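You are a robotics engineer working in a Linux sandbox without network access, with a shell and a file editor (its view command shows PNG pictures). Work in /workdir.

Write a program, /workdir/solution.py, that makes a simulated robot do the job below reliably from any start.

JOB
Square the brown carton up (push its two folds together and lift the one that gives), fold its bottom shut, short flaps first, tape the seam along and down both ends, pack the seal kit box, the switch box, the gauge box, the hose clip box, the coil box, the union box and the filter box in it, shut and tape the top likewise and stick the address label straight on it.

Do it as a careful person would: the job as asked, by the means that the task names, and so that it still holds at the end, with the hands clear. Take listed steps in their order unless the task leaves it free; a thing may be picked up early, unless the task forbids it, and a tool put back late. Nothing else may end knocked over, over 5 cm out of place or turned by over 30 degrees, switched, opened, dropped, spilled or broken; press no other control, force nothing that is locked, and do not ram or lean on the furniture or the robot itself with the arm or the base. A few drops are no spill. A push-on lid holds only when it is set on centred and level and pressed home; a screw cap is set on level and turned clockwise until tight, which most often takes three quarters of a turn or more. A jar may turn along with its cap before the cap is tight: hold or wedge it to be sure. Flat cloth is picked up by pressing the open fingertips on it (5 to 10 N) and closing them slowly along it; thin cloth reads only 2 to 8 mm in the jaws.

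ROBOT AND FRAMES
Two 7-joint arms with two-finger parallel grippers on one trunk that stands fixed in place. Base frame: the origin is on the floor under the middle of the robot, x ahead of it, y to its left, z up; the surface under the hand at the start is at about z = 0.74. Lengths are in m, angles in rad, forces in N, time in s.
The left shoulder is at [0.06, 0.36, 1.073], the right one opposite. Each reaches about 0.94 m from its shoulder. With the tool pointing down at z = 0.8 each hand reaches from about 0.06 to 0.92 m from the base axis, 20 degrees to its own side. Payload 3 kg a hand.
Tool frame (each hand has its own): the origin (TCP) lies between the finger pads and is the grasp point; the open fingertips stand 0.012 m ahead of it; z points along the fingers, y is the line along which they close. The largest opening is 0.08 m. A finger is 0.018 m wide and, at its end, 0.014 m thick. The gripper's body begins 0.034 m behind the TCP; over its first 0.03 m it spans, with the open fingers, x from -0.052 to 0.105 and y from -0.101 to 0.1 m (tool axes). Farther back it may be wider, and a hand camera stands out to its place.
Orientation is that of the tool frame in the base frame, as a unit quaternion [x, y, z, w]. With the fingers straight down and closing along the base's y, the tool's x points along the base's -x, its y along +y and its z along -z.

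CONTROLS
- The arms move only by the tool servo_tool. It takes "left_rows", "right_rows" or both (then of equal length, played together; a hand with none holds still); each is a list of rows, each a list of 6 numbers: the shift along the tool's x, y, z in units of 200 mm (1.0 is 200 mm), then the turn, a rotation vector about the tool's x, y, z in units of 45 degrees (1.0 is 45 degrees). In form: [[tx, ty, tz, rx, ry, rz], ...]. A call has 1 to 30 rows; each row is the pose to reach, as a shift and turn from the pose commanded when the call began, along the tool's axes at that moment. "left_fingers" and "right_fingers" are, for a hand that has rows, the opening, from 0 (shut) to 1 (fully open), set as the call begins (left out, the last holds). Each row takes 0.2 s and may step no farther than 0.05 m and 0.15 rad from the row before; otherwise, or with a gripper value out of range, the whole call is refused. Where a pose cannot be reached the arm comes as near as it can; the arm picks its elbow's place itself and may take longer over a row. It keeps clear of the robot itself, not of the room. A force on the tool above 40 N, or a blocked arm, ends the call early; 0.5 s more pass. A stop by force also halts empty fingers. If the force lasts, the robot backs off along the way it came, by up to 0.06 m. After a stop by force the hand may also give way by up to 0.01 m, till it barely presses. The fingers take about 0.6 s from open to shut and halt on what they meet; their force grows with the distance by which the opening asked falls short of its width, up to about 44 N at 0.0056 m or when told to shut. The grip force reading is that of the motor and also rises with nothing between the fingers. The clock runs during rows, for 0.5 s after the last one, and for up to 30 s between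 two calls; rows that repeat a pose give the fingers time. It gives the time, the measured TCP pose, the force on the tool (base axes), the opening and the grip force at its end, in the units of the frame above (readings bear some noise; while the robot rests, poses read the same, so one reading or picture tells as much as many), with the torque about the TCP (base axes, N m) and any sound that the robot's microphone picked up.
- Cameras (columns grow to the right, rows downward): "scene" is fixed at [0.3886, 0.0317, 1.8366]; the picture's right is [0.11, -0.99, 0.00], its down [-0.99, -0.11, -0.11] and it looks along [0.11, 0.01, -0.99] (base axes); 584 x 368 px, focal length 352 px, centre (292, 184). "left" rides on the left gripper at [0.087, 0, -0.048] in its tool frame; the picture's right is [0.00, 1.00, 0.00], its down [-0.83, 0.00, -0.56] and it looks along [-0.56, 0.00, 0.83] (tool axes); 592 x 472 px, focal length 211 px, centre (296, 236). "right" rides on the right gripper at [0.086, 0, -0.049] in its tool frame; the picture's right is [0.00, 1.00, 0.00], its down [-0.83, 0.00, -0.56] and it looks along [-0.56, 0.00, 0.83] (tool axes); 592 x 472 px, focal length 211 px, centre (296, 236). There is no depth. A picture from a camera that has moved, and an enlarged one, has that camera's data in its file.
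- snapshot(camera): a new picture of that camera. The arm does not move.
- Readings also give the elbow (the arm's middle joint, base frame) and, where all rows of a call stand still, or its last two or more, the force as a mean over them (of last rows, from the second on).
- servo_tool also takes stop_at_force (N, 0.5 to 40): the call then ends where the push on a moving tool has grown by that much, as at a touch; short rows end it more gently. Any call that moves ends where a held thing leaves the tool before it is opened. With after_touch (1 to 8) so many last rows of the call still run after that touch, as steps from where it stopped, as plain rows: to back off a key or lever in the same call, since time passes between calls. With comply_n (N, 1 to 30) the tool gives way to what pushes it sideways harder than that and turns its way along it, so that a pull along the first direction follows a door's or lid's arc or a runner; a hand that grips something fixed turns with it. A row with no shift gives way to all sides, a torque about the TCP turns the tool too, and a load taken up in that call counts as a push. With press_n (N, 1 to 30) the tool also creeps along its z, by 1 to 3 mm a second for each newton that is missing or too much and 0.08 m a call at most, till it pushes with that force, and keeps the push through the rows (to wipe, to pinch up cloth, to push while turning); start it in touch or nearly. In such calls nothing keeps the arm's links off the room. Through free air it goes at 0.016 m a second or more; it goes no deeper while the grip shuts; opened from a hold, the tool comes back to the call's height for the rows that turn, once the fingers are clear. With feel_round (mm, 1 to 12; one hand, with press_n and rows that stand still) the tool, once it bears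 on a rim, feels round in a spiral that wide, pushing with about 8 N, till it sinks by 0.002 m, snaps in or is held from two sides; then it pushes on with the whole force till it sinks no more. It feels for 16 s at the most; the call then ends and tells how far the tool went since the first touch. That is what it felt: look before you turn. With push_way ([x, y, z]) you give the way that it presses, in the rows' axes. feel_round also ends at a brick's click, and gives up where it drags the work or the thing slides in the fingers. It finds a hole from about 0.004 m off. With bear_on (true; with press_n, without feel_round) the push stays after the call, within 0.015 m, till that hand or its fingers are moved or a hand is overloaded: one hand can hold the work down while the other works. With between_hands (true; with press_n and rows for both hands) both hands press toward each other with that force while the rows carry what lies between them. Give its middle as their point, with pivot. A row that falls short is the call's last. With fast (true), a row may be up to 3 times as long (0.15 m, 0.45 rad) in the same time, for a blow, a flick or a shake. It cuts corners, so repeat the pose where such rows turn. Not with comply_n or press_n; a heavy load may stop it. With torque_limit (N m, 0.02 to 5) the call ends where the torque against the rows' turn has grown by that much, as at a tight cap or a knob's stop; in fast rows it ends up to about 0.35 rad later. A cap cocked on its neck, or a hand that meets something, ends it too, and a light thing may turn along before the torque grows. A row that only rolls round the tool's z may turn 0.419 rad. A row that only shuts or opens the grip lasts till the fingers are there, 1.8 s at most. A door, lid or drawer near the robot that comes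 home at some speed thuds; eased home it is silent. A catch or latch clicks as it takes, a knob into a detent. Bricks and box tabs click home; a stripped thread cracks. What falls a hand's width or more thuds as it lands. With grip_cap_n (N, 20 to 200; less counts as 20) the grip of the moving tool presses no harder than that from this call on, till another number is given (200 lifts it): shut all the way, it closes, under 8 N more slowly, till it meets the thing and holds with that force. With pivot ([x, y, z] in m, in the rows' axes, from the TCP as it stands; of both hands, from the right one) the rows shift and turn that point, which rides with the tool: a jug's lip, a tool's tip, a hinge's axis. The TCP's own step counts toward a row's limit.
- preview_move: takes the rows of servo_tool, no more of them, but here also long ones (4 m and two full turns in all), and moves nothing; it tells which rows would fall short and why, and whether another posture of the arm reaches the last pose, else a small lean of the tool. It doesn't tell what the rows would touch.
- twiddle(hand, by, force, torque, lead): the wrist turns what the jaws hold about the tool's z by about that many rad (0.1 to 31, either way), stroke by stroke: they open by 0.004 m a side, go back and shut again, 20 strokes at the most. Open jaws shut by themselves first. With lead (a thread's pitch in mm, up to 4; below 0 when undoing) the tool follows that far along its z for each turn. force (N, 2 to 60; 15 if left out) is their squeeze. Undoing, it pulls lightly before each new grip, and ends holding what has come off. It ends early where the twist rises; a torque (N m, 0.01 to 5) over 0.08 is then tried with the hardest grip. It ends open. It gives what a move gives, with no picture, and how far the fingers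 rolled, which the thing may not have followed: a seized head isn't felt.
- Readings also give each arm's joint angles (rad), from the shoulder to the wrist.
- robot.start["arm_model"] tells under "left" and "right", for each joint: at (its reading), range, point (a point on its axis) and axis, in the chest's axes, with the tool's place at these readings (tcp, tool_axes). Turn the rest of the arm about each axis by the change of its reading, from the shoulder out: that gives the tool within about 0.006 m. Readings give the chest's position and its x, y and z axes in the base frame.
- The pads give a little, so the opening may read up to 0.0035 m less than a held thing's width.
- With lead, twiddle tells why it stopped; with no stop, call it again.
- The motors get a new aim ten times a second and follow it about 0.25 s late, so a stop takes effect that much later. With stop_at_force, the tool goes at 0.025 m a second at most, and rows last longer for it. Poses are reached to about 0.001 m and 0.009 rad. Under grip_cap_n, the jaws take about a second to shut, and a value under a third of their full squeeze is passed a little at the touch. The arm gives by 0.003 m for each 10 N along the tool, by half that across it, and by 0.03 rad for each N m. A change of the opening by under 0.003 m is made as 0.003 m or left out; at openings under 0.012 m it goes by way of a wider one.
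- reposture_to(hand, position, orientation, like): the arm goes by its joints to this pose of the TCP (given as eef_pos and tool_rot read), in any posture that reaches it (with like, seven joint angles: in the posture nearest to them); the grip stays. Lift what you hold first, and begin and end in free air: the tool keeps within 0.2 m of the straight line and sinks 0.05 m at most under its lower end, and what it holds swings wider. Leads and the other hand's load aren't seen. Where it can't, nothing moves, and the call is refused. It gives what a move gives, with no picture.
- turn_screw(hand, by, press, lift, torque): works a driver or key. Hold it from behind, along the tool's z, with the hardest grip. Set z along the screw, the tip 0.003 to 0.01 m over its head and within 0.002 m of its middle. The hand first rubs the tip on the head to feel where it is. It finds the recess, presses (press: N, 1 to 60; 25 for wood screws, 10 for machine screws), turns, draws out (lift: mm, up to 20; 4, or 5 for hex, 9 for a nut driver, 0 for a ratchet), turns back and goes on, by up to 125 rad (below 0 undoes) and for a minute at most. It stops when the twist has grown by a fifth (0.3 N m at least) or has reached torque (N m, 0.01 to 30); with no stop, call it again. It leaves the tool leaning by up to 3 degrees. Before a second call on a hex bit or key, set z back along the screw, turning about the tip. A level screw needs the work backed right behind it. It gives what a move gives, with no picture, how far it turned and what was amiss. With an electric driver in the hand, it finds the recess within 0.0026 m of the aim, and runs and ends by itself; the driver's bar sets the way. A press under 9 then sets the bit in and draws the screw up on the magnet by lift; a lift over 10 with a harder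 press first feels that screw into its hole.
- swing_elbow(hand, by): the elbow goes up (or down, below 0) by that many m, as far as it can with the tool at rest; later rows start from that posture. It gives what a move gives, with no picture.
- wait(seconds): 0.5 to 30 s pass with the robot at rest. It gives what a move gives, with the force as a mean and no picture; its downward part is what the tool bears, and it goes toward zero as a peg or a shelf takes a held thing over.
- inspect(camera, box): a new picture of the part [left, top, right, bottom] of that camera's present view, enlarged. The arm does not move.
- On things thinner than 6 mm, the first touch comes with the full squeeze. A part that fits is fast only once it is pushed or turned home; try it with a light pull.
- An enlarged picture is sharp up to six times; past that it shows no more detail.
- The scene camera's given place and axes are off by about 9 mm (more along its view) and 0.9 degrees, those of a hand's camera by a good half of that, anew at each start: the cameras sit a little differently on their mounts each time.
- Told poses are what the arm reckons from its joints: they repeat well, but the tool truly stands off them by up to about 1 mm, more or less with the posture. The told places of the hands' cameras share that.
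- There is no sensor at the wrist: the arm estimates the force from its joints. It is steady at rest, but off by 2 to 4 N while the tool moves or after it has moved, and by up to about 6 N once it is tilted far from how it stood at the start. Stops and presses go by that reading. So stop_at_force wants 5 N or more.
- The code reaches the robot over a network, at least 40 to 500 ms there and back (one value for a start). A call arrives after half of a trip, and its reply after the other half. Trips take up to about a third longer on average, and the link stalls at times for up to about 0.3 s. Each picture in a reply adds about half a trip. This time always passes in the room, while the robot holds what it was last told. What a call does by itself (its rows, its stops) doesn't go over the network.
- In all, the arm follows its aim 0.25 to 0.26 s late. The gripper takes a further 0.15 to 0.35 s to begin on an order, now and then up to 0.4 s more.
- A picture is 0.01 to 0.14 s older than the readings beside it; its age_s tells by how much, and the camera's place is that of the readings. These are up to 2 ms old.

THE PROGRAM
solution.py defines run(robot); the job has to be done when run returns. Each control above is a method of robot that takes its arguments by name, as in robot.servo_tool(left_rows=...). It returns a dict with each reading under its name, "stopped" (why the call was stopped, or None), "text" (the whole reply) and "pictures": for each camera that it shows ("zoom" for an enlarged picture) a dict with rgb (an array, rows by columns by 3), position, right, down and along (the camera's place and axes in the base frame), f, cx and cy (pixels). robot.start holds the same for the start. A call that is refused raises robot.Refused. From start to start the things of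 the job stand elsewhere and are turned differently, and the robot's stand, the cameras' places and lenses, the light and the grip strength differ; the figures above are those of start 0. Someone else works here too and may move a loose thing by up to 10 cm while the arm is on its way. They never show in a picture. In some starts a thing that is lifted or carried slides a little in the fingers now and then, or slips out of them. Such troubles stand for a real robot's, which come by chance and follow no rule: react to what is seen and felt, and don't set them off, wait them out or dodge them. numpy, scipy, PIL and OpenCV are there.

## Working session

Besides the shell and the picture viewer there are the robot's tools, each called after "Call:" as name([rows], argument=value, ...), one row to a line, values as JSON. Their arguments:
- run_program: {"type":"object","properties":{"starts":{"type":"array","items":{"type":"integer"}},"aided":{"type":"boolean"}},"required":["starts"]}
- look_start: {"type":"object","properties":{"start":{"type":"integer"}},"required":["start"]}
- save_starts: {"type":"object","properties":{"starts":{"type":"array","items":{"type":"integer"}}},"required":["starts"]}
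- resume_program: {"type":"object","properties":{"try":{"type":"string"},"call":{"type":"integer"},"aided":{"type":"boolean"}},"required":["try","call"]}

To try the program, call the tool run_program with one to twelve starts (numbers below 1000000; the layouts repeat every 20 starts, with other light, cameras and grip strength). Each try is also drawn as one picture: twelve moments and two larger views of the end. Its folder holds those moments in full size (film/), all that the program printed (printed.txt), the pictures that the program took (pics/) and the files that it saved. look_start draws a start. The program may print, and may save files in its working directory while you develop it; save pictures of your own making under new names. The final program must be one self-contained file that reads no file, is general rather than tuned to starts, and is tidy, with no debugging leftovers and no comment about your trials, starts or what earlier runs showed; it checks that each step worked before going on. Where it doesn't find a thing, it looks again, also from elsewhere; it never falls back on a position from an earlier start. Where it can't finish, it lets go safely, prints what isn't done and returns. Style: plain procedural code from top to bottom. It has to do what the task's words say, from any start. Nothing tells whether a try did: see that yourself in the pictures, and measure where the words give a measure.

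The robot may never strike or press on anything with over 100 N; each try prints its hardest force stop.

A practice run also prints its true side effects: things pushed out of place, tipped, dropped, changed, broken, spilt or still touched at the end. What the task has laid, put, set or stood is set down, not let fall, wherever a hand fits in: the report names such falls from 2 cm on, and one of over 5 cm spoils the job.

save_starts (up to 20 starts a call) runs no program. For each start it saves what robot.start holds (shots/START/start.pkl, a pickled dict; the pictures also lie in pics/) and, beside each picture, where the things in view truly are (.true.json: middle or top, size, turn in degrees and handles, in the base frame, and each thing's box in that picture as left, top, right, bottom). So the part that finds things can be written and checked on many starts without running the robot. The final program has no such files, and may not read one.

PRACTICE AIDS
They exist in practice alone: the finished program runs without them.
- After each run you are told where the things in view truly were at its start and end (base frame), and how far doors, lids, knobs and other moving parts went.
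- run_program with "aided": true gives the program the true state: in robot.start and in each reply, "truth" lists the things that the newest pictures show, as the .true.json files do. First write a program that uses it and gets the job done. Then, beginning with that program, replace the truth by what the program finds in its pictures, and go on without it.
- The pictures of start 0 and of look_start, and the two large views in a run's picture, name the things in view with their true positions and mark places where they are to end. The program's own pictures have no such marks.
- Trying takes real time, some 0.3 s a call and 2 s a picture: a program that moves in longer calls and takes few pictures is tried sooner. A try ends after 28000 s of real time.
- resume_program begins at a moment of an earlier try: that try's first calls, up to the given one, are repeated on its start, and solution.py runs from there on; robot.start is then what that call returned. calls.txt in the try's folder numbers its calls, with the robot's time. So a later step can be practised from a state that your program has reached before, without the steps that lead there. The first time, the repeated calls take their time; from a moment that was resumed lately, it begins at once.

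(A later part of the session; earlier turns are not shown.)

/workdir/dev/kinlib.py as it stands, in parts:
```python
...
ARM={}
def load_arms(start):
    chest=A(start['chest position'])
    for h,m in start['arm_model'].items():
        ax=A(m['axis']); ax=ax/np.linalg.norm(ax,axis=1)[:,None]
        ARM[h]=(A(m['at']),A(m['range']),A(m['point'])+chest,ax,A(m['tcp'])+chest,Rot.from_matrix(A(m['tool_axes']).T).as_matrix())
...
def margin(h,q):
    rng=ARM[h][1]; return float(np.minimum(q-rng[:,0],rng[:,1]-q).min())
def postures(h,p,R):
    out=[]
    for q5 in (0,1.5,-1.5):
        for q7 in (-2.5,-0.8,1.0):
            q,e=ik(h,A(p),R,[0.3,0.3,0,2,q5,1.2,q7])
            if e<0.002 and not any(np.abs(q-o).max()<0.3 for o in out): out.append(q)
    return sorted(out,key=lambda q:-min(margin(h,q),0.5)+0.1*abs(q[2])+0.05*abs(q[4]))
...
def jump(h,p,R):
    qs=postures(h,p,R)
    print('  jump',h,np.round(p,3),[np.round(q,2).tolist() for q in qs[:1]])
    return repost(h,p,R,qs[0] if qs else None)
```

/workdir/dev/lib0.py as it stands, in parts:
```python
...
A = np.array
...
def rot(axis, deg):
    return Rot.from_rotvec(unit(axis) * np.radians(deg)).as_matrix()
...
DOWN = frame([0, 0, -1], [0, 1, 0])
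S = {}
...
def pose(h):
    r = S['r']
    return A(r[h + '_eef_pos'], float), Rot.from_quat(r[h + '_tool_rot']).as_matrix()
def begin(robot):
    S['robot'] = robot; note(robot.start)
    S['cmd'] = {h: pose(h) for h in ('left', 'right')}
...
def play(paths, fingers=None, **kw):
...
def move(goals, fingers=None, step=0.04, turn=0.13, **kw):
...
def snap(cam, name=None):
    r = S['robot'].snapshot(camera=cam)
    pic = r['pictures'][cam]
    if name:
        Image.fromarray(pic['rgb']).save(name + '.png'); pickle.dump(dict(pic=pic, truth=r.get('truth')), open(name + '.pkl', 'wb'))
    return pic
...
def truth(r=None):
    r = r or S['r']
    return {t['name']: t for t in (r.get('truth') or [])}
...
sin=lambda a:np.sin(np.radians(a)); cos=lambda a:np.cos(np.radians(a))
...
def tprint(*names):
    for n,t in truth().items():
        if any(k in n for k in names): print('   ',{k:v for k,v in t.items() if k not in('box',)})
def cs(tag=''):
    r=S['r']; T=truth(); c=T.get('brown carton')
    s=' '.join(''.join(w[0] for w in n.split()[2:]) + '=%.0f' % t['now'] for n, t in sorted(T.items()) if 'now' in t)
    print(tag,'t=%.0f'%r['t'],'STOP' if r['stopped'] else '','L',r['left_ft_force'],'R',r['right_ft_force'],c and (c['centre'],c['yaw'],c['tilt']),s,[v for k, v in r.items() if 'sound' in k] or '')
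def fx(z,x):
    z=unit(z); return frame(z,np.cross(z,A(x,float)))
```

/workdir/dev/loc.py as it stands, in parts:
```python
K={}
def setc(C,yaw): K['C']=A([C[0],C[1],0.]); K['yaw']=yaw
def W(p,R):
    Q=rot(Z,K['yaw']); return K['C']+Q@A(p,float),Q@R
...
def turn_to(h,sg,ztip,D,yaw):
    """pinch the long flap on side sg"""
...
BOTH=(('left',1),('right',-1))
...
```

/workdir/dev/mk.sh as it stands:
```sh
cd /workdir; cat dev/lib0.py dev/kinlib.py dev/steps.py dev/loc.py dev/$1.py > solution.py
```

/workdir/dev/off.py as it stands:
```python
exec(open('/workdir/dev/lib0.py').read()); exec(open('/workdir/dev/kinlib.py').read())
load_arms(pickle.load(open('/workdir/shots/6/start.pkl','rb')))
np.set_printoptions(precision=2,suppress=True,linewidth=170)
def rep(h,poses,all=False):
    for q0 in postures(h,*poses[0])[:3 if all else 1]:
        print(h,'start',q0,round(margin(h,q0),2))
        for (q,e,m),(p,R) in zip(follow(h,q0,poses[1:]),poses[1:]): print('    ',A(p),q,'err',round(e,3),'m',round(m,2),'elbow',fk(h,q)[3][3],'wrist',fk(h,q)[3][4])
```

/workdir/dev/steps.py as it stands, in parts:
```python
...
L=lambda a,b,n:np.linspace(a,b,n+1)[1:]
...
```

View /tmp/m.png

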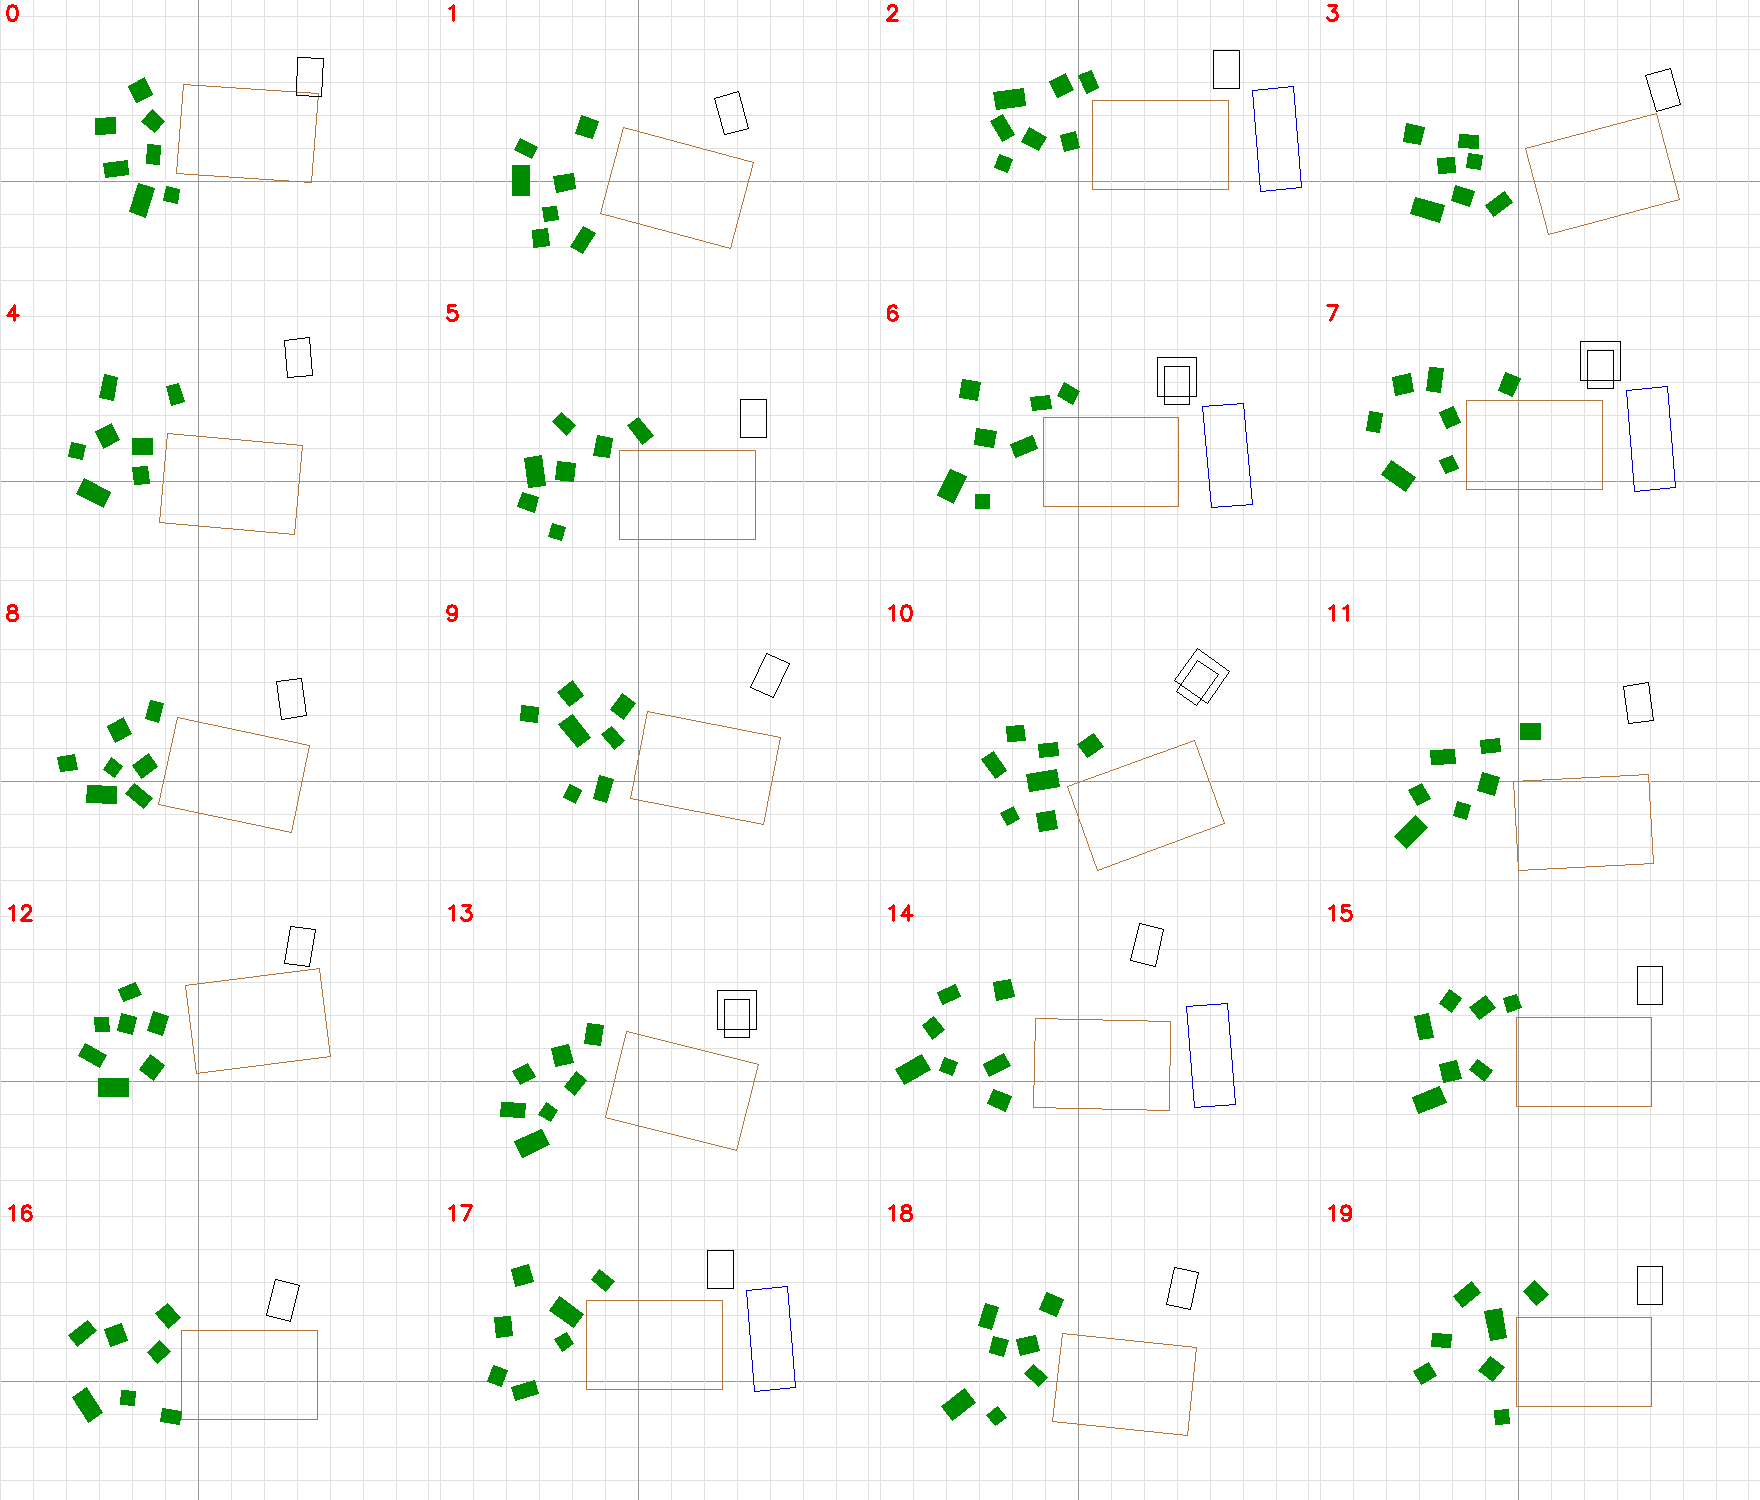

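```bash
cd /workdir; cat > tmp/t4.py <<'E'
exec(open('/workdir/dev/off.py').read())
print(ARM['left'][1])
Z=A([0,0,1.])
def cl(C,yaw,a,beta,sg,half=0.0888):
    R0=fx([0,-sg*cos(beta),-sin(beta)],[0,0,1])
    Q=rot(Z,yaw)@rot([0,1,0],a)
    return A(C)+Q@(A([0,sg*half,0])-R0@A([0,0,0.012])),Q@R0
C=(0.53,-0.14)
for yaw in (30,15,0):
  for beta in (0,20):
    for a in (-90,-45,0,45,90):
        P=cl([*C,0.88],yaw,a,beta,1)
        print(yaw,beta,a,[(q,round(margin('left',q),2)) for q in postures('left',*P)[:2]])
E
python3 tmp/t4.py
```

```text
[[-2.86  2.86]
 [-1.73  1.73]
 [-2.86  2.86]
 [ 0.1   3.04]
 [-2.86  2.86]
 [-0.58  3.12]
 [-3.65  2.08]]
30 0 -90 [(array([ 0.14,  0.53,  0.47,  2.41,  2.63,  1.24, -1.65]), 0.23), (array([ 2.12,  1.4 , -1.12,  2.44, -2.82,  1.4 , -0.43]), 0.04)]
30 0 -45 [(array([ 0.14,  0.53,  0.48,  2.41,  2.63,  1.24, -0.87]), 0.23), (array([ 2.12,  1.4 , -1.12,  2.44, -2.82,  1.4 ,  0.35]), 0.04)]
30 0 0 [(array([ 0.14,  0.53,  0.48,  2.41,  2.63,  1.24, -0.08]), 0.23), (array([ 2.1 ,  1.35, -1.11,  2.44, -2.85,  1.41,  1.1 ]), 0.01)]
30 0 45 [(array([0.08, 0.54, 0.53, 2.41, 2.62, 1.22, 0.68]), 0.24)]
30 0 90 [(array([-0.34,  0.79,  0.9 ,  2.37,  2.51,  1.05,  1.22]), 0.35)]
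30 20 -90 [(array([-0.55,  1.22,  1.1 ,  2.42,  2.77,  1.2 , -2.52]), 0.09), (array([ 1.62,  0.61, -0.71,  2.44, -2.83,  1.25, -1.27]), 0.03)]
30 20 -45 []
30 20 0 [(array([0.68, 0.34, 0.03, 2.35, 2.7 , 0.79, 0.19]), 0.16)]
30 20 45 [(array([0.41, 0.4 , 0.2 , 2.33, 2.31, 0.97, 1.07]), 0.55)]
30 20 90 [(array([-0.05,  0.62,  0.56,  2.28,  2.1 ,  1.14,  1.67]), 0.4), (array([-0.59,  1.64,  0.96,  2.11, -1.48, -0.53, -2.01]), 0.05)]
15 0 -90 [(array([ 0.27,  0.54,  0.23,  2.3 ,  2.26,  1.27, -1.41]), 0.6), (array([-0.62,  1.67,  0.99,  2.15, -1.28, -0.53,  0.92]), 0.04)]
15 0 -45 [(array([ 0.27,  0.54,  0.24,  2.3 ,  2.26,  1.27, -0.62]), 0.6), (array([ 1.97,  1.62, -1.15,  2.38, -2.85,  1.77,  0.53]), 0.02)]
15 0 0 [(array([0.27, 0.54, 0.24, 2.3 , 2.26, 1.27, 0.16]), 0.6), (array([ 1.96,  1.6 , -1.15,  2.38, -2.86,  1.77,  1.3 ]), 0.0)]
15 0 45 [(array([0.21, 0.55, 0.29, 2.29, 2.25, 1.25, 0.93]), 0.62), (array([-0.59,  1.62,  0.96,  2.14, -1.28, -0.58, -2.96]), 0.0)]
15 0 90 [(array([-0.12,  0.65,  0.62,  2.27,  2.16,  1.1 ,  1.62]), 0.45), (array([-0.61,  1.65,  0.98,  2.15, -1.28, -0.56, -2.2 ]), 0.02)]
15 20 -90 [(array([ 0.04,  0.57,  0.56,  2.39,  2.69,  1.21, -1.72]), 0.17), (array([ 2.07,  1.35, -1.12,  2.41, -2.82,  1.32, -0.48]), 0.04)]
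15 20 -45 [(array([ 0.5 ,  0.39,  0.14,  2.34,  2.64,  0.93, -0.66]), 0.22)]
15 20 0 [(array([0.51, 0.39, 0.09, 2.27, 2.22, 0.86, 0.38]), 0.64), (array([-0.75,  1.64,  1.19,  2.05, -2.45,  0.06, -2.49]), 0.09)]
15 20 45 [(array([0.36, 0.48, 0.15, 2.2 , 1.89, 1.07, 1.25]), 0.83), (array([-0.42,  1.3 ,  0.86,  1.84, -1.99, -0.55, -1.92]), 0.02)]
15 20 90 [(array([0.14, 0.64, 0.3 , 2.12, 1.78, 1.3 , 1.92]), 0.16)]
0 0 -90 [(array([ 0.28,  0.63,  0.13,  2.11,  1.91,  1.35, -1.22]), 0.93)]
0 0 -45 [(array([ 0.28,  0.63,  0.14,  2.11,  1.91,  1.35, -0.43]), 0.93)]
0 0 0 [(array([0.28, 0.63, 0.14, 2.11, 1.91, 1.35, 0.35]), 0.93)]
0 0 45 [(array([0.24, 0.63, 0.18, 2.11, 1.89, 1.33, 1.13]), 0.93)]
0 0 90 [(array([0.06, 0.66, 0.37, 2.1 , 1.83, 1.24, 1.9 ]), 0.18)]
0 20 -90 [(array([ 0.23,  0.56,  0.27,  2.27,  2.34,  1.23, -1.44]), 0.53), (array([ 1.94,  1.59, -1.16,  2.35, -2.86,  1.67, -0.28]), 0.01)]
0 20 -45 [(array([ 0.41,  0.46,  0.13,  2.23,  2.19,  0.98, -0.47]), 0.67)]
0 20 0 [(array([0.43, 0.48, 0.08, 2.13, 1.81, 0.99, 0.54]), 0.9)]
0 20 45 [(array([0.38, 0.6 , 0.05, 1.99, 1.56, 1.25, 1.39]), 0.69)]
0 20 90 [(array([-0.74,  1.65,  1.27,  1.98,  0.12,  0.68, -3.54]), 0.08)]
```

```bash
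cd /workdir; cat >> dev/loc.py <<'E'
def measure():
    T={}
    for cam in ('scene','left','right'):
        snap(cam); T.update(truth())
        w={n[13:]:A(v['centre']) for n,v in T.items() if n.endswith('wall')}
        if 'brown carton' in T: w['front wall']=A(T['brown carton']['centre'])
        pairs=[(w[a]+w[b])/2 for a,b in(('front wall','back wall'),('left wall','right wall')) if a in w and b in w]
        if pairs: break
    y=T['brown carton inside']['yaw']; y=K['yaw']+(y-K['yaw']+90)%180-90
    c=np.mean(pairs,0); setc(c,y); print('   carton',np.round(c,4),y,{k:np.round(rot(Z,-y)@(v-K['C']),4).tolist() for k,v in w.items()})
def clampw(P,yaw,a,half,beta=20):
    Q=rot(Z,yaw)@rot([0,1,0],a); out={}
    for h,sg in BOTH:
        R0=fx([0,-sg*cos(beta),-sin(beta)],[0,0,1])
        out[h]=(A(P)+Q@(A([0,sg*half,0])-R0@A([0.006,0,0.012])*[1,1,1]),Q@R0)
    return out
def flip(G):
    tight=0.0888-0.003
    P=W([0.03,0,0.876],DOWN)[0]; y=K['yaw']
    for h,Q in clampw(P+[0,0,0.17],y,45,0.16).items(): jump(h,*Q)
    move(clampw(P,y,45,0.12),{'left':0.07,'right':0.07}); cs('pre')
    move(clampw(P,y,45,0.096),step=0.01); move(clampw(P,y,45,tight),step=0.002); cs('squeeze')
    move(clampw(P+[0,0,0.03],y,45,tight),step=0.01); cs('lift')
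    P1=A([G[0]-0.04,G[1],0.8935])
    move(clampw(P1+[0,0,0.075],0,45,tight),step=0.02)
    move(clampw(P1+[0,0,0.075],0,-45,tight),turn=0.1); cs('turned')
    move(clampw(P1+[0,0,0.012],0,-45,tight),step=0.02); move(clampw(P1,0,-45,tight),step=0.002); cs('down')
    move(clampw(P1,0,-45,0.12),step=0.005); cs('free'); snap('scene'); tprint('inside')
    P2=P1+[0.031,0,0.015]
    move(clampw(P2+[0,0,0.02],0,15,0.125)); move(clampw(P2,0,80,0.12))
    move(clampw(P2,0,80,0.096),step=0.01); move(clampw(P2,0,80,tight),step=0.002); cs('squeeze')
    move(clampw(P2+[0,0,0.045],0,80,tight),step=0.01); cs('lift')
    P3=A([G[0]-0.045,G[1],0.825])
    move(clampw(P3+[0,0,0.125],0,-10,tight),turn=0.1); cs('turned')
    move(clampw(P3+[0,0,0.012],0,-10,tight),step=0.02); move(clampw(P3,0,-10,tight),step=0.002); cs('down')
    move(clampw(P3,0,-10,0.12),step=0.005); cs('free')
    move(clampw(P3+[0,0,0.2],0,-10,0.17)); setc(G,0)
E
cat > dev/p15.py <<'E'
def run(robot):
    begin(robot); load_arms(robot.start)
    setc((0.534,-0.144),31); measure()
    flip((0.53,-0.16)); measure()
    turn_to('left',1,0.92,(0.53,-0.14),90); measure()
E
sh dev/mk.sh p15
```

```text
(no output)
```

Call:
resume_program(try="042_start15", call=158, aided=true)

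```text
start 15: the program ran to its end; ended at 465 s after 34 calls; force stops 3, the hardest at 52 N; side effects: none; picture: runs/043_start15/film.png
truly, at the start (base frame, m): brown carton middle [0.56, -0.115, 0.742], turned -90.0 degrees; seal kit box middle [0.443, 0.269, 0.752], turned -68.0 degrees; brown carton inside top [0.515, -0.115, 0.828], turned -90.0 degrees; switch box middle [0.666, 0.285, 0.754], turned -169.0 degrees; gauge box middle [0.53, 0.206, 0.758], turned 104.0 degrees; hose clip box middle [0.724, 0.108, 0.755], turned -52.0 degrees; coil box middle [0.743, 0.205, 0.76], turned 144.0 degrees; union box middle [0.534, 0.112, 0.753], turned -128.0 degrees; filter box middle [0.737, 0.017, 0.759], turned 18.0 degrees; address label middle [0.79, -0.4, 0.815], turned -90.0 degrees; brown carton back wall middle [0.56, -0.285, 0.752], turned to 178.0 degrees (shut 90.0, open 0.0); brown carton back bottom flap middle [0.466, -0.285, 0.752], turned to 0.0 degrees (shut 90.0, open 0.0); brown carton back top flap middle [0.654, -0.285, 0.752], turned to 0.0 degrees (shut 90.0, open 0.0); brown carton front bottom flap middle [0.466, -0.115, 0.742], turned to 0.0 degrees (shut 90.0, open 0.0); brown carton left wall middle [0.56, -0.08, 0.749], turned to 2.0 degrees (shut 90.0, open 0.0); brown carton left bottom flap middle [0.47, -0.08, 0.749], turned to 0.0 degrees (shut 90.0, open 0.0)
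truly, at the end (base frame, m): brown carton middle [0.643, -0.263, 0.876], turned -1.0 degrees; seal kit box middle [0.443, 0.269, 0.752], turned -68.0 degrees; brown carton inside top [0.644, -0.176, 0.921], turned -1.0 degrees; switch box middle [0.666, 0.285, 0.754], turned -169.0 degrees; gauge box middle [0.53, 0.206, 0.758], turned 104.0 degrees; hose clip box middle [0.724, 0.108, 0.755], turned -52.0 degrees; coil box middle [0.743, 0.205, 0.76], turned 144.0 degrees; union box middle [0.534, 0.112, 0.753], turned -128.0 degrees; address label middle [0.79, -0.4, 0.815], turned -90.0 degrees; brown carton left wall middle [0.525, -0.174, 0.876], turned to 87.8 degrees (shut 90.0, open 0.0); brown carton left bottom flap middle [0.569, -0.177, 0.923], turned to 89.9 degrees (shut 90.0, open 0.0); brown carton back bottom flap middle [0.651, -0.132, 0.927], turned to 89.9 degrees (shut 90.0, open 0.0); brown carton left top flap middle [0.526, -0.174, 0.787], turned to 1.3 degrees (shut 90.0, open 0.0); brown carton front bottom flap middle [0.643, -0.22, 0.927], turned to 90.1 degrees (shut 90.0, open 0.0); brown carton back wall middle [0.652, -0.089, 0.876], turned to 92.2 degrees (shut 90.0, open 0.0); brown carton right bottom flap middle [0.726, -0.176, 0.923], turned to 89.9 degrees (shut 90.0, open 0.0)
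truly, parts that move: brown carton back wall turns from 90 (shut) to 0 (open) degrees: 178 at the start, 91 to 178 on the way, 92.2 at the end; brown carton back bottom flap turns from 90 (shut) to 0 (open) degrees: 0 at the start, -0.3 to 90.3 on the way, 89.9 at the end; brown carton back top flap turns from 90 (shut) to 0 (open) degrees: 0 at the start, -1.3 to 1.7 on the way, -1.1 at the end; brown carton front bottom flap turns from 90 (shut) to 0 (open) degrees: 0 at the start, 0 to 90.3 on the way, 90.1 at the end; brown carton left wall turns from 90 (shut) to 0 (open) degrees: 2 at the start, 2 to 89 on the way, 87.8 at the end; brown carton left bottom flap turns from 90 (shut) to 0 (open) degrees: 0 at the start, 0 to 90 on the way, 89.9 at the end; brown carton right bottom flap turns from 90 (shut) to 0 (open) degrees: 90 at the start, 89.7 to 90 on the way, 89.9 at the end; brown carton right wall turns from 90 (shut) to 0 (open) degrees: 89 at the start, 87.7 to 89 on the way, 87.8 at the end
, 1.0] R [5.9, -9.6, -2.6] ([0.578, -0.222, 0.877], 31.0, 90) bbf=90 btf=0 bw=92 fbf=90 ftf=1 lbf=90 rbf=90 rw=88 
lift t=412  L [-4.9, 10.4, -2.4] R [6.3, -9.1, -2.7] ([0.578, -0.222, 0.906], 31.0, 90) bbf=90 btf=0 bw=92 fbf=90 ftf=1 lbf=90 rbf=90 rw=88 
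turned t=418  L [-0.2, 2.1, -2.9] R [-3.5, -0.8, 6.4] ([0.511, -0.25, 0.876], 1.0, 90) bbf=90 btf=0 bw=92 fbf=90 ftf=0 lbf=90 lw=88 rbf=90 
  off left stopped in row 3 (right hand): the force on the tool passed its limit at 45 [0.001  0.0009 0.0493] 0.004
  off right stopped in row 3 (right hand): the force on the tool passed its limit at 45 [-0.0003 -0.0002  0.063 ] 0.037
down t=428  L [-0.9, 7.0, 3.5] R [-2.8, -10.0, 6.2] ([0.511, -0.247, 0.876], 0.0, 90) bbf=90 btf=0 bw=92 fbf=90 ftf=0 lbf=90 lw=88 rbf=90 
free t=430  L [1.5, -0.4, -2.1] R [-1.2, 1.4, -1.4] ([0.511, -0.247, 0.876], 1.0, 90) bbf=90 btf=0 bw=92 fbf=90 ftf=0 lbf=90 lw=88 rbf=90 
    {'name': 'brown carton inside', 'top': [0.51, -0.16, 0.921], 'size': [0.228, 0.158], 'yaw': 1.0}
squeeze t=438  L [-1.4, 9.0, 1.3] R [-0.9, -8.7, -0.3] ([0.512, -0.247, 0.876], 0.0, 90) bbf=90 btf=0 bw=92 fbf=90 ftf=0 lbf=90 lw=88 rbf=90 rw=88 
lift t=440  L [1.3, 9.4, -3.8] R [-1.7, -7.8, -3.7] ([0.511, -0.247, 0.92], 0.0, 90) bbf=90 btf=0 bw=92 fbf=90 ftf=0 lbf=90 lw=88 rbf=90 rw=88 
turned t=443  L [3.4, 11.5, -2.9] R [1.1, -8.3, 0.8] ([0.488, -0.247, 0.913], 1.0, 92) bbf=90 btf=0 bw=92 fbf=90 ftf=0 lbf=90 lw=88 rbf=90 rw=88 
down t=447  L [0.7, 2.0, -2.7] R [-1.2, -0.9, 0.0] ([0.65, -0.244, 0.876], -1.0, 90) bbf=90 btf=0 bw=92 fbf=90 ftf=-0 lbf=90 ltf=1 lw=88 rbf=90 
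free t=449  L [-1.1, 2.6, -2.0] R [-1.6, 0.6, -1.6] ([0.65, -0.244, 0.876], -1.0, 90) bbf=90 btf=0 bw=92 fbf=90 ftf=-0 lbf=90 ltf=1 lw=88 
   carton [ 0.6545 -0.157   0.876 ] -1.0 {'left wall': [-0.1215, -0.0001, 0.876], 'back wall': [0.003, 0.0871, 0.876], 'front wall': [-0.003, -0.0871, 0.876]}
  jump left [ 0.656 -0.07   0.988] [[0.65, 0.67, -0.03, 1.3, 0.02, 1.17, 0.6]]
  off left stopped in row 4 (left hand): the force on the tool passed its limit at 40  [-0.      0.0001  0.0337] 0.009
  off left stopped in row 3 (left hand): the force on the tool passed its limit at 52  [0.2133 0.0702 0.0344] 1.523
turned t=465  L [1.2, 1.2, -2.0] R [-0.4, -0.7, -1.8] ([0.643, -0.263, 0.876], -1.0, 90) bbf=90 bw=92 fbf=90 lbf=90 ltf=1 lw=88 rbf=90 
   carton [ 0.6475 -0.176   0.876 ] 179.0 {'left wall': [0.1225, 0.0001, 0.876], 'back wall': [-0.003, -0.0871, 0.876], 'front wall': [0.003, 0.0871, 0.876]}
```

```bash
cd /workdir; head -20 runs/043_start15/printed.txt; ls runs/043_start15/film
```

```text
   carton [ 0.5357 -0.1448  0.876 ] 31.0 {'right wall': [0.1217, 0.0001, 0.876], 'left wall': [-0.1218, 0.0006, 0.876], 'back wall': [0.0032, 0.0864, 0.876], 'front wall': [-0.0031, -0.0871, 0.876]}
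  jump left [0.471 0.019 1.045] [[0.59, -0.13, -0.07, 2.55, 2.08, 0.86, 1.45]]
  jump right [ 0.65  -0.278  1.045] [[-0.04, 0.89, -0.18, 1.04, 0.96, 2.32, 1.59]]
pre t=408  L [0.4, 2.6, -0.5] R [-0.6, -0.9, -2.3] ([0.578, -0.221, 0.876], 31.0, 90) bbf=90 btf=1 bw=92 fbf=90 ftf=1 lbf=90 rbf=90 rw=88 
squeeze t=411  L [-5.0, 10.9, 1.0] R [5.9, -9.6, -2.6] ([0.578, -0.222, 0.877], 31.0, 90) bbf=90 btf=0 bw=92 fbf=90 ftf=1 lbf=90 rbf=90 rw=88 
lift t=412  L [-4.9, 10.4, -2.4] R [6.3, -9.1, -2.7] ([0.578, -0.222, 0.906], 31.0, 90) bbf=90 btf=0 bw=92 fbf=90 ftf=1 lbf=90 rbf=90 rw=88 
turned t=418  L [-0.2, 2.1, -2.9] R [-3.5, -0.8, 6.4] ([0.511, -0.25, 0.876], 1.0, 90) bbf=90 btf=0 bw=92 fbf=90 ftf=0 lbf=90 lw=88 rbf=90 
  off left stopped in row 3 (right hand): the force on the tool passed its limit at 45 [0.001  0.0009 0.0493] 0.004
  off right stopped in row 3 (right hand): the force on the tool passed its limit at 45 [-0.0003 -0.0002  0.063 ] 0.037
down t=428  L [-0.9, 7.0, 3.5] R [-2.8, -10.0, 6.2] ([0.511, -0.247, 0.876], 0.0, 90) bbf=90 btf=0 bw=92 fbf=90 ftf=0 lbf=90 lw=88 rbf=90 
free t=430  L [1.5, -0.4, -2.1] R [-1.2, 1.4, -1.4] ([0.511, -0.247, 0.876], 1.0, 90) bbf=90 btf=0 bw=92 fbf=90 ftf=0 lbf=90 lw=88 rbf=90 
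    {'name': 'brown carton inside', 'top': [0.51, -0.16, 0.921], 'size': [0.228, 0.158], 'yaw': 1.0}
squeeze t=438  L [-1.4, 9.0, 1.3] R [-0.9, -8.7, -0.3] ([0.512, -0.247, 0.876], 0.0, 90) bbf=90 btf=0 bw=92 fbf=90 ftf=0 lbf=90 lw=88 rbf=90 rw=88 
lift t=440  L [1.3, 9.4, -3.8] R [-1.7, -7.8, -3.7] ([0.511, -0.247, 0.92], 0.0, 90) bbf=90 btf=0 bw=92 fbf=90 ftf=0 lbf=90 lw=88 rbf=90 rw=88 
turned t=443  L [3.4, 11.5, -2.9] R [1.1, -8.3, 0.8] ([0.488, -0.247, 0.913], 1.0, 92) bbf=90 btf=0 bw=92 fbf=90 ftf=0 lbf=90 lw=88 rbf=90 rw=88 
down t=447  L [0.7, 2.0, -2.7] R [-1.2, -0.9, 0.0] ([0.65, -0.244, 0.876], -1.0, 90) bbf=90 btf=0 bw=92 fbf=90 ftf=-0 lbf=90 ltf=1 lw=88 rbf=90 
free t=449  L [-1.1, 2.6, -2.0] R [-1.6, 0.6, -1.6] ([0.65, -0.244, 0.876], -1.0, 90) bbf=90 btf=0 bw=92 fbf=90 ftf=-0 lbf=90 ltf=1 lw=88 
   carton [ 0.6545 -0.157   0.876 ] -1.0 {'left wall': [-0.1215, -0.0001, 0.876], 'back wall': [0.003, 0.0871, 0.876], 'front wall': [-0.003, -0.0871, 0.876]}
  jump left [ 0.656 -0.07   0.988] [[0.65, 0.67, -0.03, 1.3, 0.02, 1.17, 0.6]]
  off left stopped in row 4 (left hand): the force on the tool passed its limit at 40  [-0.      0.0001  0.0337] 0.009
00_252s.png
01_268s.png
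02_288s.png
03_321s.png
04_339s.png
05_360s.png
06_381s.png
07_398s.png
08_419s.png
09_451s.png
10_465s.png
11_465s.png
```

View /workdir/runs/043_start15/film.png

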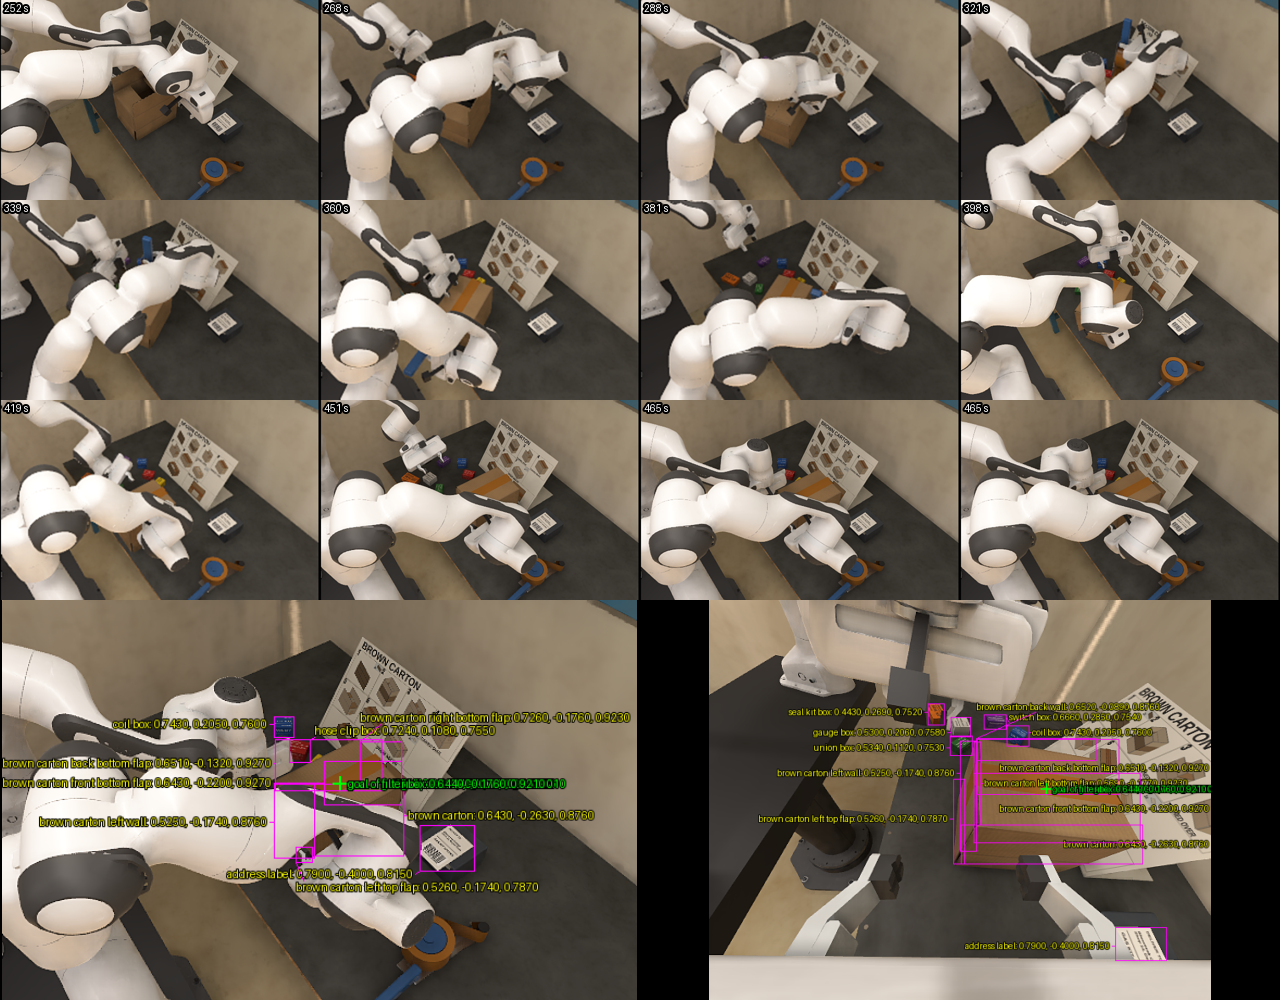

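```bash
cd /workdir; cat > dev/p15.py <<'E'
def st(tag):
    T=truth(); r=S['r']
    print(tag,r['stopped'] or '',r['left_ft_force'],r['right_ft_force'],r['left_wrist_torque'],r['right_wrist_torque'],{n[13:]:v.get('centre') for n,v in T.items() if n in('brown carton','brown carton left wall','brown carton right wall','brown carton front bottom flap')},[v for k, v in r.items() if 'sound' in k])
def run(robot):
    begin(robot); load_arms(robot.start)
    setc((0.534,-0.144),31); measure()
    G=(0.53,-0.16)
    tight=0.0888-0.004
    P=W([0.03,0,0.876],DOWN)[0]; y=K['yaw']
    for h,Q in clampw(P+[0,0,0.17],y,45,0.16).items(): jump(h,*Q)
    move(clampw(P,y,45,0.12),{'left':0.07,'right':0.07}); st('pre')
    move(clampw(P,y,45,0.096),step=0.01); move(clampw(P,y,45,tight),step=0.002); st('squeeze')
    move(clampw(P+[0,0,0.03],y,45,tight),step=0.01); st('lift')
    P1=A([G[0]-0.04,G[1],0.8935+0.075]); P0=P+[0,0,0.03]
    def run_(ps): play({h:[p[h] for p in ps] for h in('left','right')})
    for a,b in((0,.5),(.5,1)):
        run_([clampw(P0+(P1-P0)*k,y*(1-k),45,tight) for k in L(a,b,4)]); st(b)
    for a in (30,15,0,-15,-30,-45):
        run_([clampw(P1,0,x,tight) for x in L(a+15,a,3)]); st(a)
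E
sh dev/mk.sh p15
```

```text
(no output)
```

Call:
resume_program(try="042_start15", call=158, aided=true)

```text
start 15: the program ran to its end; ended at 423 s after 15 calls; force stops 0; side effects: spares carton is still touched; spares carton back is still touched; picture: runs/044_start15/film.png
truly, at the start (base frame, m): brown carton middle [0.56, -0.115, 0.742], turned -90.0 degrees; seal kit box middle [0.443, 0.269, 0.752], turned -68.0 degrees; brown carton inside top [0.515, -0.115, 0.828], turned -90.0 degrees; switch box middle [0.666, 0.285, 0.754], turned -169.0 degrees; gauge box middle [0.53, 0.206, 0.758], turned 104.0 degrees; hose clip box middle [0.724, 0.108, 0.755], turned -52.0 degrees; coil box middle [0.743, 0.205, 0.76], turned 144.0 degrees; union box middle [0.534, 0.112, 0.753], turned -128.0 degrees; filter box middle [0.737, 0.017, 0.759], turned 18.0 degrees; address label middle [0.79, -0.4, 0.815], turned -90.0 degrees; brown carton back wall middle [0.56, -0.285, 0.752], turned to 178.0 degrees (shut 90.0, open 0.0); brown carton back bottom flap middle [0.466, -0.285, 0.752], turned to 0.0 degrees (shut 90.0, open 0.0); brown carton back top flap middle [0.654, -0.285, 0.752], turned to 0.0 degrees (shut 90.0, open 0.0); brown carton front bottom flap middle [0.466, -0.115, 0.742], turned to 0.0 degrees (shut 90.0, open 0.0); brown carton left wall middle [0.56, -0.08, 0.749], turned to 2.0 degrees (shut 90.0, open 0.0); brown carton left bottom flap middle [0.47, -0.08, 0.749], turned to 0.0 degrees (shut 90.0, open 0.0)
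truly, at the end (base frame, m): brown carton middle [0.49, -0.247, 0.876], turned 0.0 degrees; seal kit box middle [0.443, 0.269, 0.752], turned -68.0 degrees; brown carton inside top [0.491, -0.16, 0.921], turned 0.0 degrees; switch box middle [0.666, 0.285, 0.754], turned -169.0 degrees; gauge box middle [0.53, 0.206, 0.758], turned 104.0 degrees; hose clip box middle [0.724, 0.108, 0.755], turned -52.0 degrees; coil box middle [0.743, 0.205, 0.76], turned 144.0 degrees; union box middle [0.534, 0.112, 0.753], turned -128.0 degrees; filter box middle [0.737, 0.017, 0.759], turned 18.0 degrees; address label middle [0.79, -0.4, 0.815], turned -90.0 degrees; brown carton front bottom flap middle [0.491, -0.204, 0.927], turned to 90.2 degrees (shut 90.0, open 0.0); brown carton back bottom flap middle [0.498, -0.117, 0.927], turned to 90.1 degrees (shut 90.0, open 0.0); brown carton back wall middle [0.498, -0.073, 0.876], turned to 92.2 degrees (shut 90.0, open 0.0); brown carton left bottom flap middle [0.415, -0.161, 0.923], turned to 89.9 degrees (shut 90.0, open 0.0); brown carton right bottom flap middle [0.573, -0.159, 0.923], turned to 89.9 degrees (shut 90.0, open 0.0); brown carton left wall middle [0.372, -0.159, 0.876], turned to 87.8 degrees (shut 90.0, open 0.0)
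truly, parts that move: brown carton back wall turns from 90 (shut) to 0 (open) degrees: 178 at the start, 92.2 to 178 on the way, 92.2 at the end; brown carton back bottom flap turns from 90 (shut) to 0 (open) degrees: 0 at the start, 0 to 90.1 on the way, 90.1 at the end; brown carton back top flap turns from 90 (shut) to 0 (open) degrees: 0 at the start, 0 to 1.2 on the way, 0.3 at the end; brown carton front bottom flap turns from 90 (shut) to 0 (open) degrees: 0 at the start, 0 to 90.2 on the way, 90.2 at the end; brown carton left wall turns from 90 (shut) to 0 (open) degrees: 2 at the start, 2 to 87.8 on the way, 87.8 at the end; brown carton left bottom flap turns from 90 (shut) to 0 (open) degrees: 0 at the start, 0 to 89.9 on the way, 89.9 at the end; brown carton right bottom flap turns from 90 (shut) to 0 (open) degrees: 89.9 at the start, 89.9 to 89.9 on the way, 89.9 at the end; brown carton right wall turns from 90 (shut) to 0 (open) degrees: 87.8 at the start, 87.8 to 87.8 on the way, 87.8 at the end
   carton [ 0.5355 -0.1445  0.876 ] 31.0 {'right wall': [0.1218, -0.0002, 0.876], 'left wall': [-0.1218, 0.0002, 0.876], 'front wall': [-0.003, -0.0875, 0.876]}
  jump left [0.471 0.019 1.045] [[0.59, -0.13, -0.07, 2.55, 2.08, 0.86, 1.45]]
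  jump right [ 0.65  -0.278  1.045] [[-0.04, 0.89, -0.18, 1.04, 0.96, 2.32, 1.59]]
pre  [0.3, 2.7, -0.8] [-1.2, -0.8, -1.8] [-0.12, -0.13, -0.08] [0.11, 0.07, -0.28] {'': [0.578, -0.221, 0.876], 'front bottom flap': [0.555, -0.184, 0.927]} []
squeeze  [-4.8, 12.0, 1.2] [5.8, -12.2, -3.1] [-0.36, -0.28, -0.37] [0.39, 0.18, -0.15] {'': [0.578, -0.221, 0.877], 'front bottom flap': [0.555, -0.184, 0.927]} []
lift  [-4.9, 11.6, -2.9] [7.1, -10.5, -2.8] [-0.3, -0.26, -0.34] [0.22, 0.1, -0.23] {'': [0.577, -0.221, 0.906], 'front bottom flap': [0.555, -0.183, 0.956], 'right wall': [0.64, -0.082, 0.906]} []
0.5  [-1.1, 13.0, -3.2] [3.0, -11.3, -3.5] [-0.28, 0.04, -0.45] [0.44, 0.19, -0.05] {'': [0.517, -0.237, 0.937], 'front bottom flap': [0.505, -0.196, 0.987]} []
1  [1.5, 13.3, -3.1] [-0.1, -10.6, -3.3] [-0.27, 0.11, -0.19] [0.4, 0.09, -0.26] {'': [0.457, -0.246, 0.968], 'front bottom flap': [0.457, -0.203, 1.019]} []
30  [-0.2, 13.0, -2.5] [-0.1, -11.2, -1.6] [-0.09, -0.01, -0.19] [0.31, 0.13, -0.16] {'': [0.458, -0.247, 0.96], 'front bottom flap': [0.445, -0.203, 1.009]} []
15  [-0.6, 2.4, -4.2] [0.3, -0.5, -1.0] [-0.19, -0.07, 0.0] [0.13, 0.06, -0.03] {'': [0.489, -0.247, 0.876], 'front bottom flap': [0.49, -0.204, 0.927], 'left wall': [0.371, -0.16, 0.876]} []
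0  [-0.4, 2.4, -3.4] [-0.1, -0.4, -1.5] [-0.18, 0.03, -0.01] [0.16, 0.15, -0.04] {'': [0.489, -0.247, 0.876], 'front bottom flap': [0.49, -0.204, 0.927], 'left wall': [0.371, -0.16, 0.876]} []
-15  [-0.7, 1.6, -3.6] [-0.7, 0.4, -1.7] [-0.31, -0.02, -0.14] [0.16, 0.08, -0.02] {'': [0.489, -0.247, 0.876], 'front bottom flap': [0.49, -0.204, 0.927], 'left wall': [0.371, -0.16, 0.876]} []
-30  [-0.6, 1.9, -2.3] [-1.4, -0.5, -1.4] [-0.14, -0.15, 0.04] [0.21, 0.21, -0.12] {'': [0.489, -0.247, 0.876], 'front bottom flap': [0.49, -0.204, 0.927], 'left wall': [0.371, -0.16, 0.876]} []
-45  [1.9, 3.2, -0.7] [-0.9, -0.1, -0.6] [-0.09, -0.04, -0.23] [0.37, 0.1, 0.0] {'': [0.49, -0.247, 0.876], 'front bottom flap': [0.491, -0.204, 0.927], 'left wall': [0.372, -0.159, 0.876]} []
```

```bash
cd /workdir; cat runs/044_start15/printed.txt
```

```text
   carton [ 0.5355 -0.1445  0.876 ] 31.0 {'right wall': [0.1218, -0.0002, 0.876], 'left wall': [-0.1218, 0.0002, 0.876], 'front wall': [-0.003, -0.0875, 0.876]}
  jump left [0.471 0.019 1.045] [[0.59, -0.13, -0.07, 2.55, 2.08, 0.86, 1.45]]
  jump right [ 0.65  -0.278  1.045] [[-0.04, 0.89, -0.18, 1.04, 0.96, 2.32, 1.59]]
pre  [0.3, 2.7, -0.8] [-1.2, -0.8, -1.8] [-0.12, -0.13, -0.08] [0.11, 0.07, -0.28] {'': [0.578, -0.221, 0.876], 'front bottom flap': [0.555, -0.184, 0.927]} []
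squeeze  [-4.8, 12.0, 1.2] [5.8, -12.2, -3.1] [-0.36, -0.28, -0.37] [0.39, 0.18, -0.15] {'': [0.578, -0.221, 0.877], 'front bottom flap': [0.555, -0.184, 0.927]} []
lift  [-4.9, 11.6, -2.9] [7.1, -10.5, -2.8] [-0.3, -0.26, -0.34] [0.22, 0.1, -0.23] {'': [0.577, -0.221, 0.906], 'front bottom flap': [0.555, -0.183, 0.956], 'right wall': [0.64, -0.082, 0.906]} []
0.5  [-1.1, 13.0, -3.2] [3.0, -11.3, -3.5] [-0.28, 0.04, -0.45] [0.44, 0.19, -0.05] {'': [0.517, -0.237, 0.937], 'front bottom flap': [0.505, -0.196, 0.987]} []
1  [1.5, 13.3, -3.1] [-0.1, -10.6, -3.3] [-0.27, 0.11, -0.19] [0.4, 0.09, -0.26] {'': [0.457, -0.246, 0.968], 'front bottom flap': [0.457, -0.203, 1.019]} []
30  [-0.2, 13.0, -2.5] [-0.1, -11.2, -1.6] [-0.09, -0.01, -0.19] [0.31, 0.13, -0.16] {'': [0.458, -0.247, 0.96], 'front bottom flap': [0.445, -0.203, 1.009]} []
15  [-0.6, 2.4, -4.2] [0.3, -0.5, -1.0] [-0.19, -0.07, 0.0] [0.13, 0.06, -0.03] {'': [0.489, -0.247, 0.876], 'front bottom flap': [0.49, -0.204, 0.927], 'left wall': [0.371, -0.16, 0.876]} []
0  [-0.4, 2.4, -3.4] [-0.1, -0.4, -1.5] [-0.18, 0.03, -0.01] [0.16, 0.15, -0.04] {'': [0.489, -0.247, 0.876], 'front bottom flap': [0.49, -0.204, 0.927], 'left wall': [0.371, -0.16, 0.876]} []
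-15  [-0.7, 1.6, -3.6] [-0.7, 0.4, -1.7] [-0.31, -0.02, -0.14] [0.16, 0.08, -0.02] {'': [0.489, -0.247, 0.876], 'front bottom flap': [0.49, -0.204, 0.927], 'left wall': [0.371, -0.16, 0.876]} []
-30  [-0.6, 1.9, -2.3] [-1.4, -0.5, -1.4] [-0.14, -0.15, 0.04] [0.21, 0.21, -0.12] {'': [0.489, -0.247, 0.876], 'front bottom flap': [0.49, -0.204, 0.927], 'left wall': [0.371, -0.16, 0.876]} []
-45  [1.9, 3.2, -0.7] [-0.9, -0.1, -0.6] [-0.09, -0.04, -0.23] [0.37, 0.1, 0.0] {'': [0.49, -0.247, 0.876], 'front bottom flap': [0.491, -0.204, 0.927], 'left wall': [0.372, -0.159, 0.876]} []
```

```bash
cd /workdir; cat > dev/p15.py <<'E'
def st(tag):
    T=truth(); r=S['r']
    e=[np.round((pose(h)[0]-S['cmd'][h][0])*1000,1).tolist() for h in('left','right')]
    print(tag,r['t'],r['stopped'] or '',r['left_ft_force'],r['right_ft_force'],e,{n[13:]:v.get('centre') for n,v in T.items() if n in('brown carton','brown carton front bottom flap')},r['left_joint angles'],r['left_gripper_width'],r['right_gripper_width'],[v for k, v in r.items() if 'sound' in k])
def run(robot):
    begin(robot); load_arms(robot.start)
    P1=A([0.49,-0.16,0.9685]); tight=0.0848
    S['cmd']=clampw(P1,0,45,tight)
    def run_(ps): play({h:[p[h] for p in ps] for h in('left','right')})
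    for a in range(40,-46,-5):
        run_([clampw(P1,0,a,tight)]); st(a)
        if a in(25,20,15): print(S['r']['text'])
E
sh dev/mk.sh p15; tail -16 runs/044_start15/calls.txt
```

```text
158 397.8 s inspect
159 397.9 s snapshot
160 402.7 s reposture_to
161 406.4 s reposture_to
162 407.9 s servo_tool
163 409.1 s servo_tool
164 410.9 s servo_tool
165 412.3 s servo_tool
166 413.6 s servo_tool
167 415.0 s servo_tool
168 416.2 s servo_tool
169 417.4 s servo_tool
170 418.6 s servo_tool
171 419.7 s servo_tool
172 421.0 s servo_tool
173 422.9 s servo_tool
```

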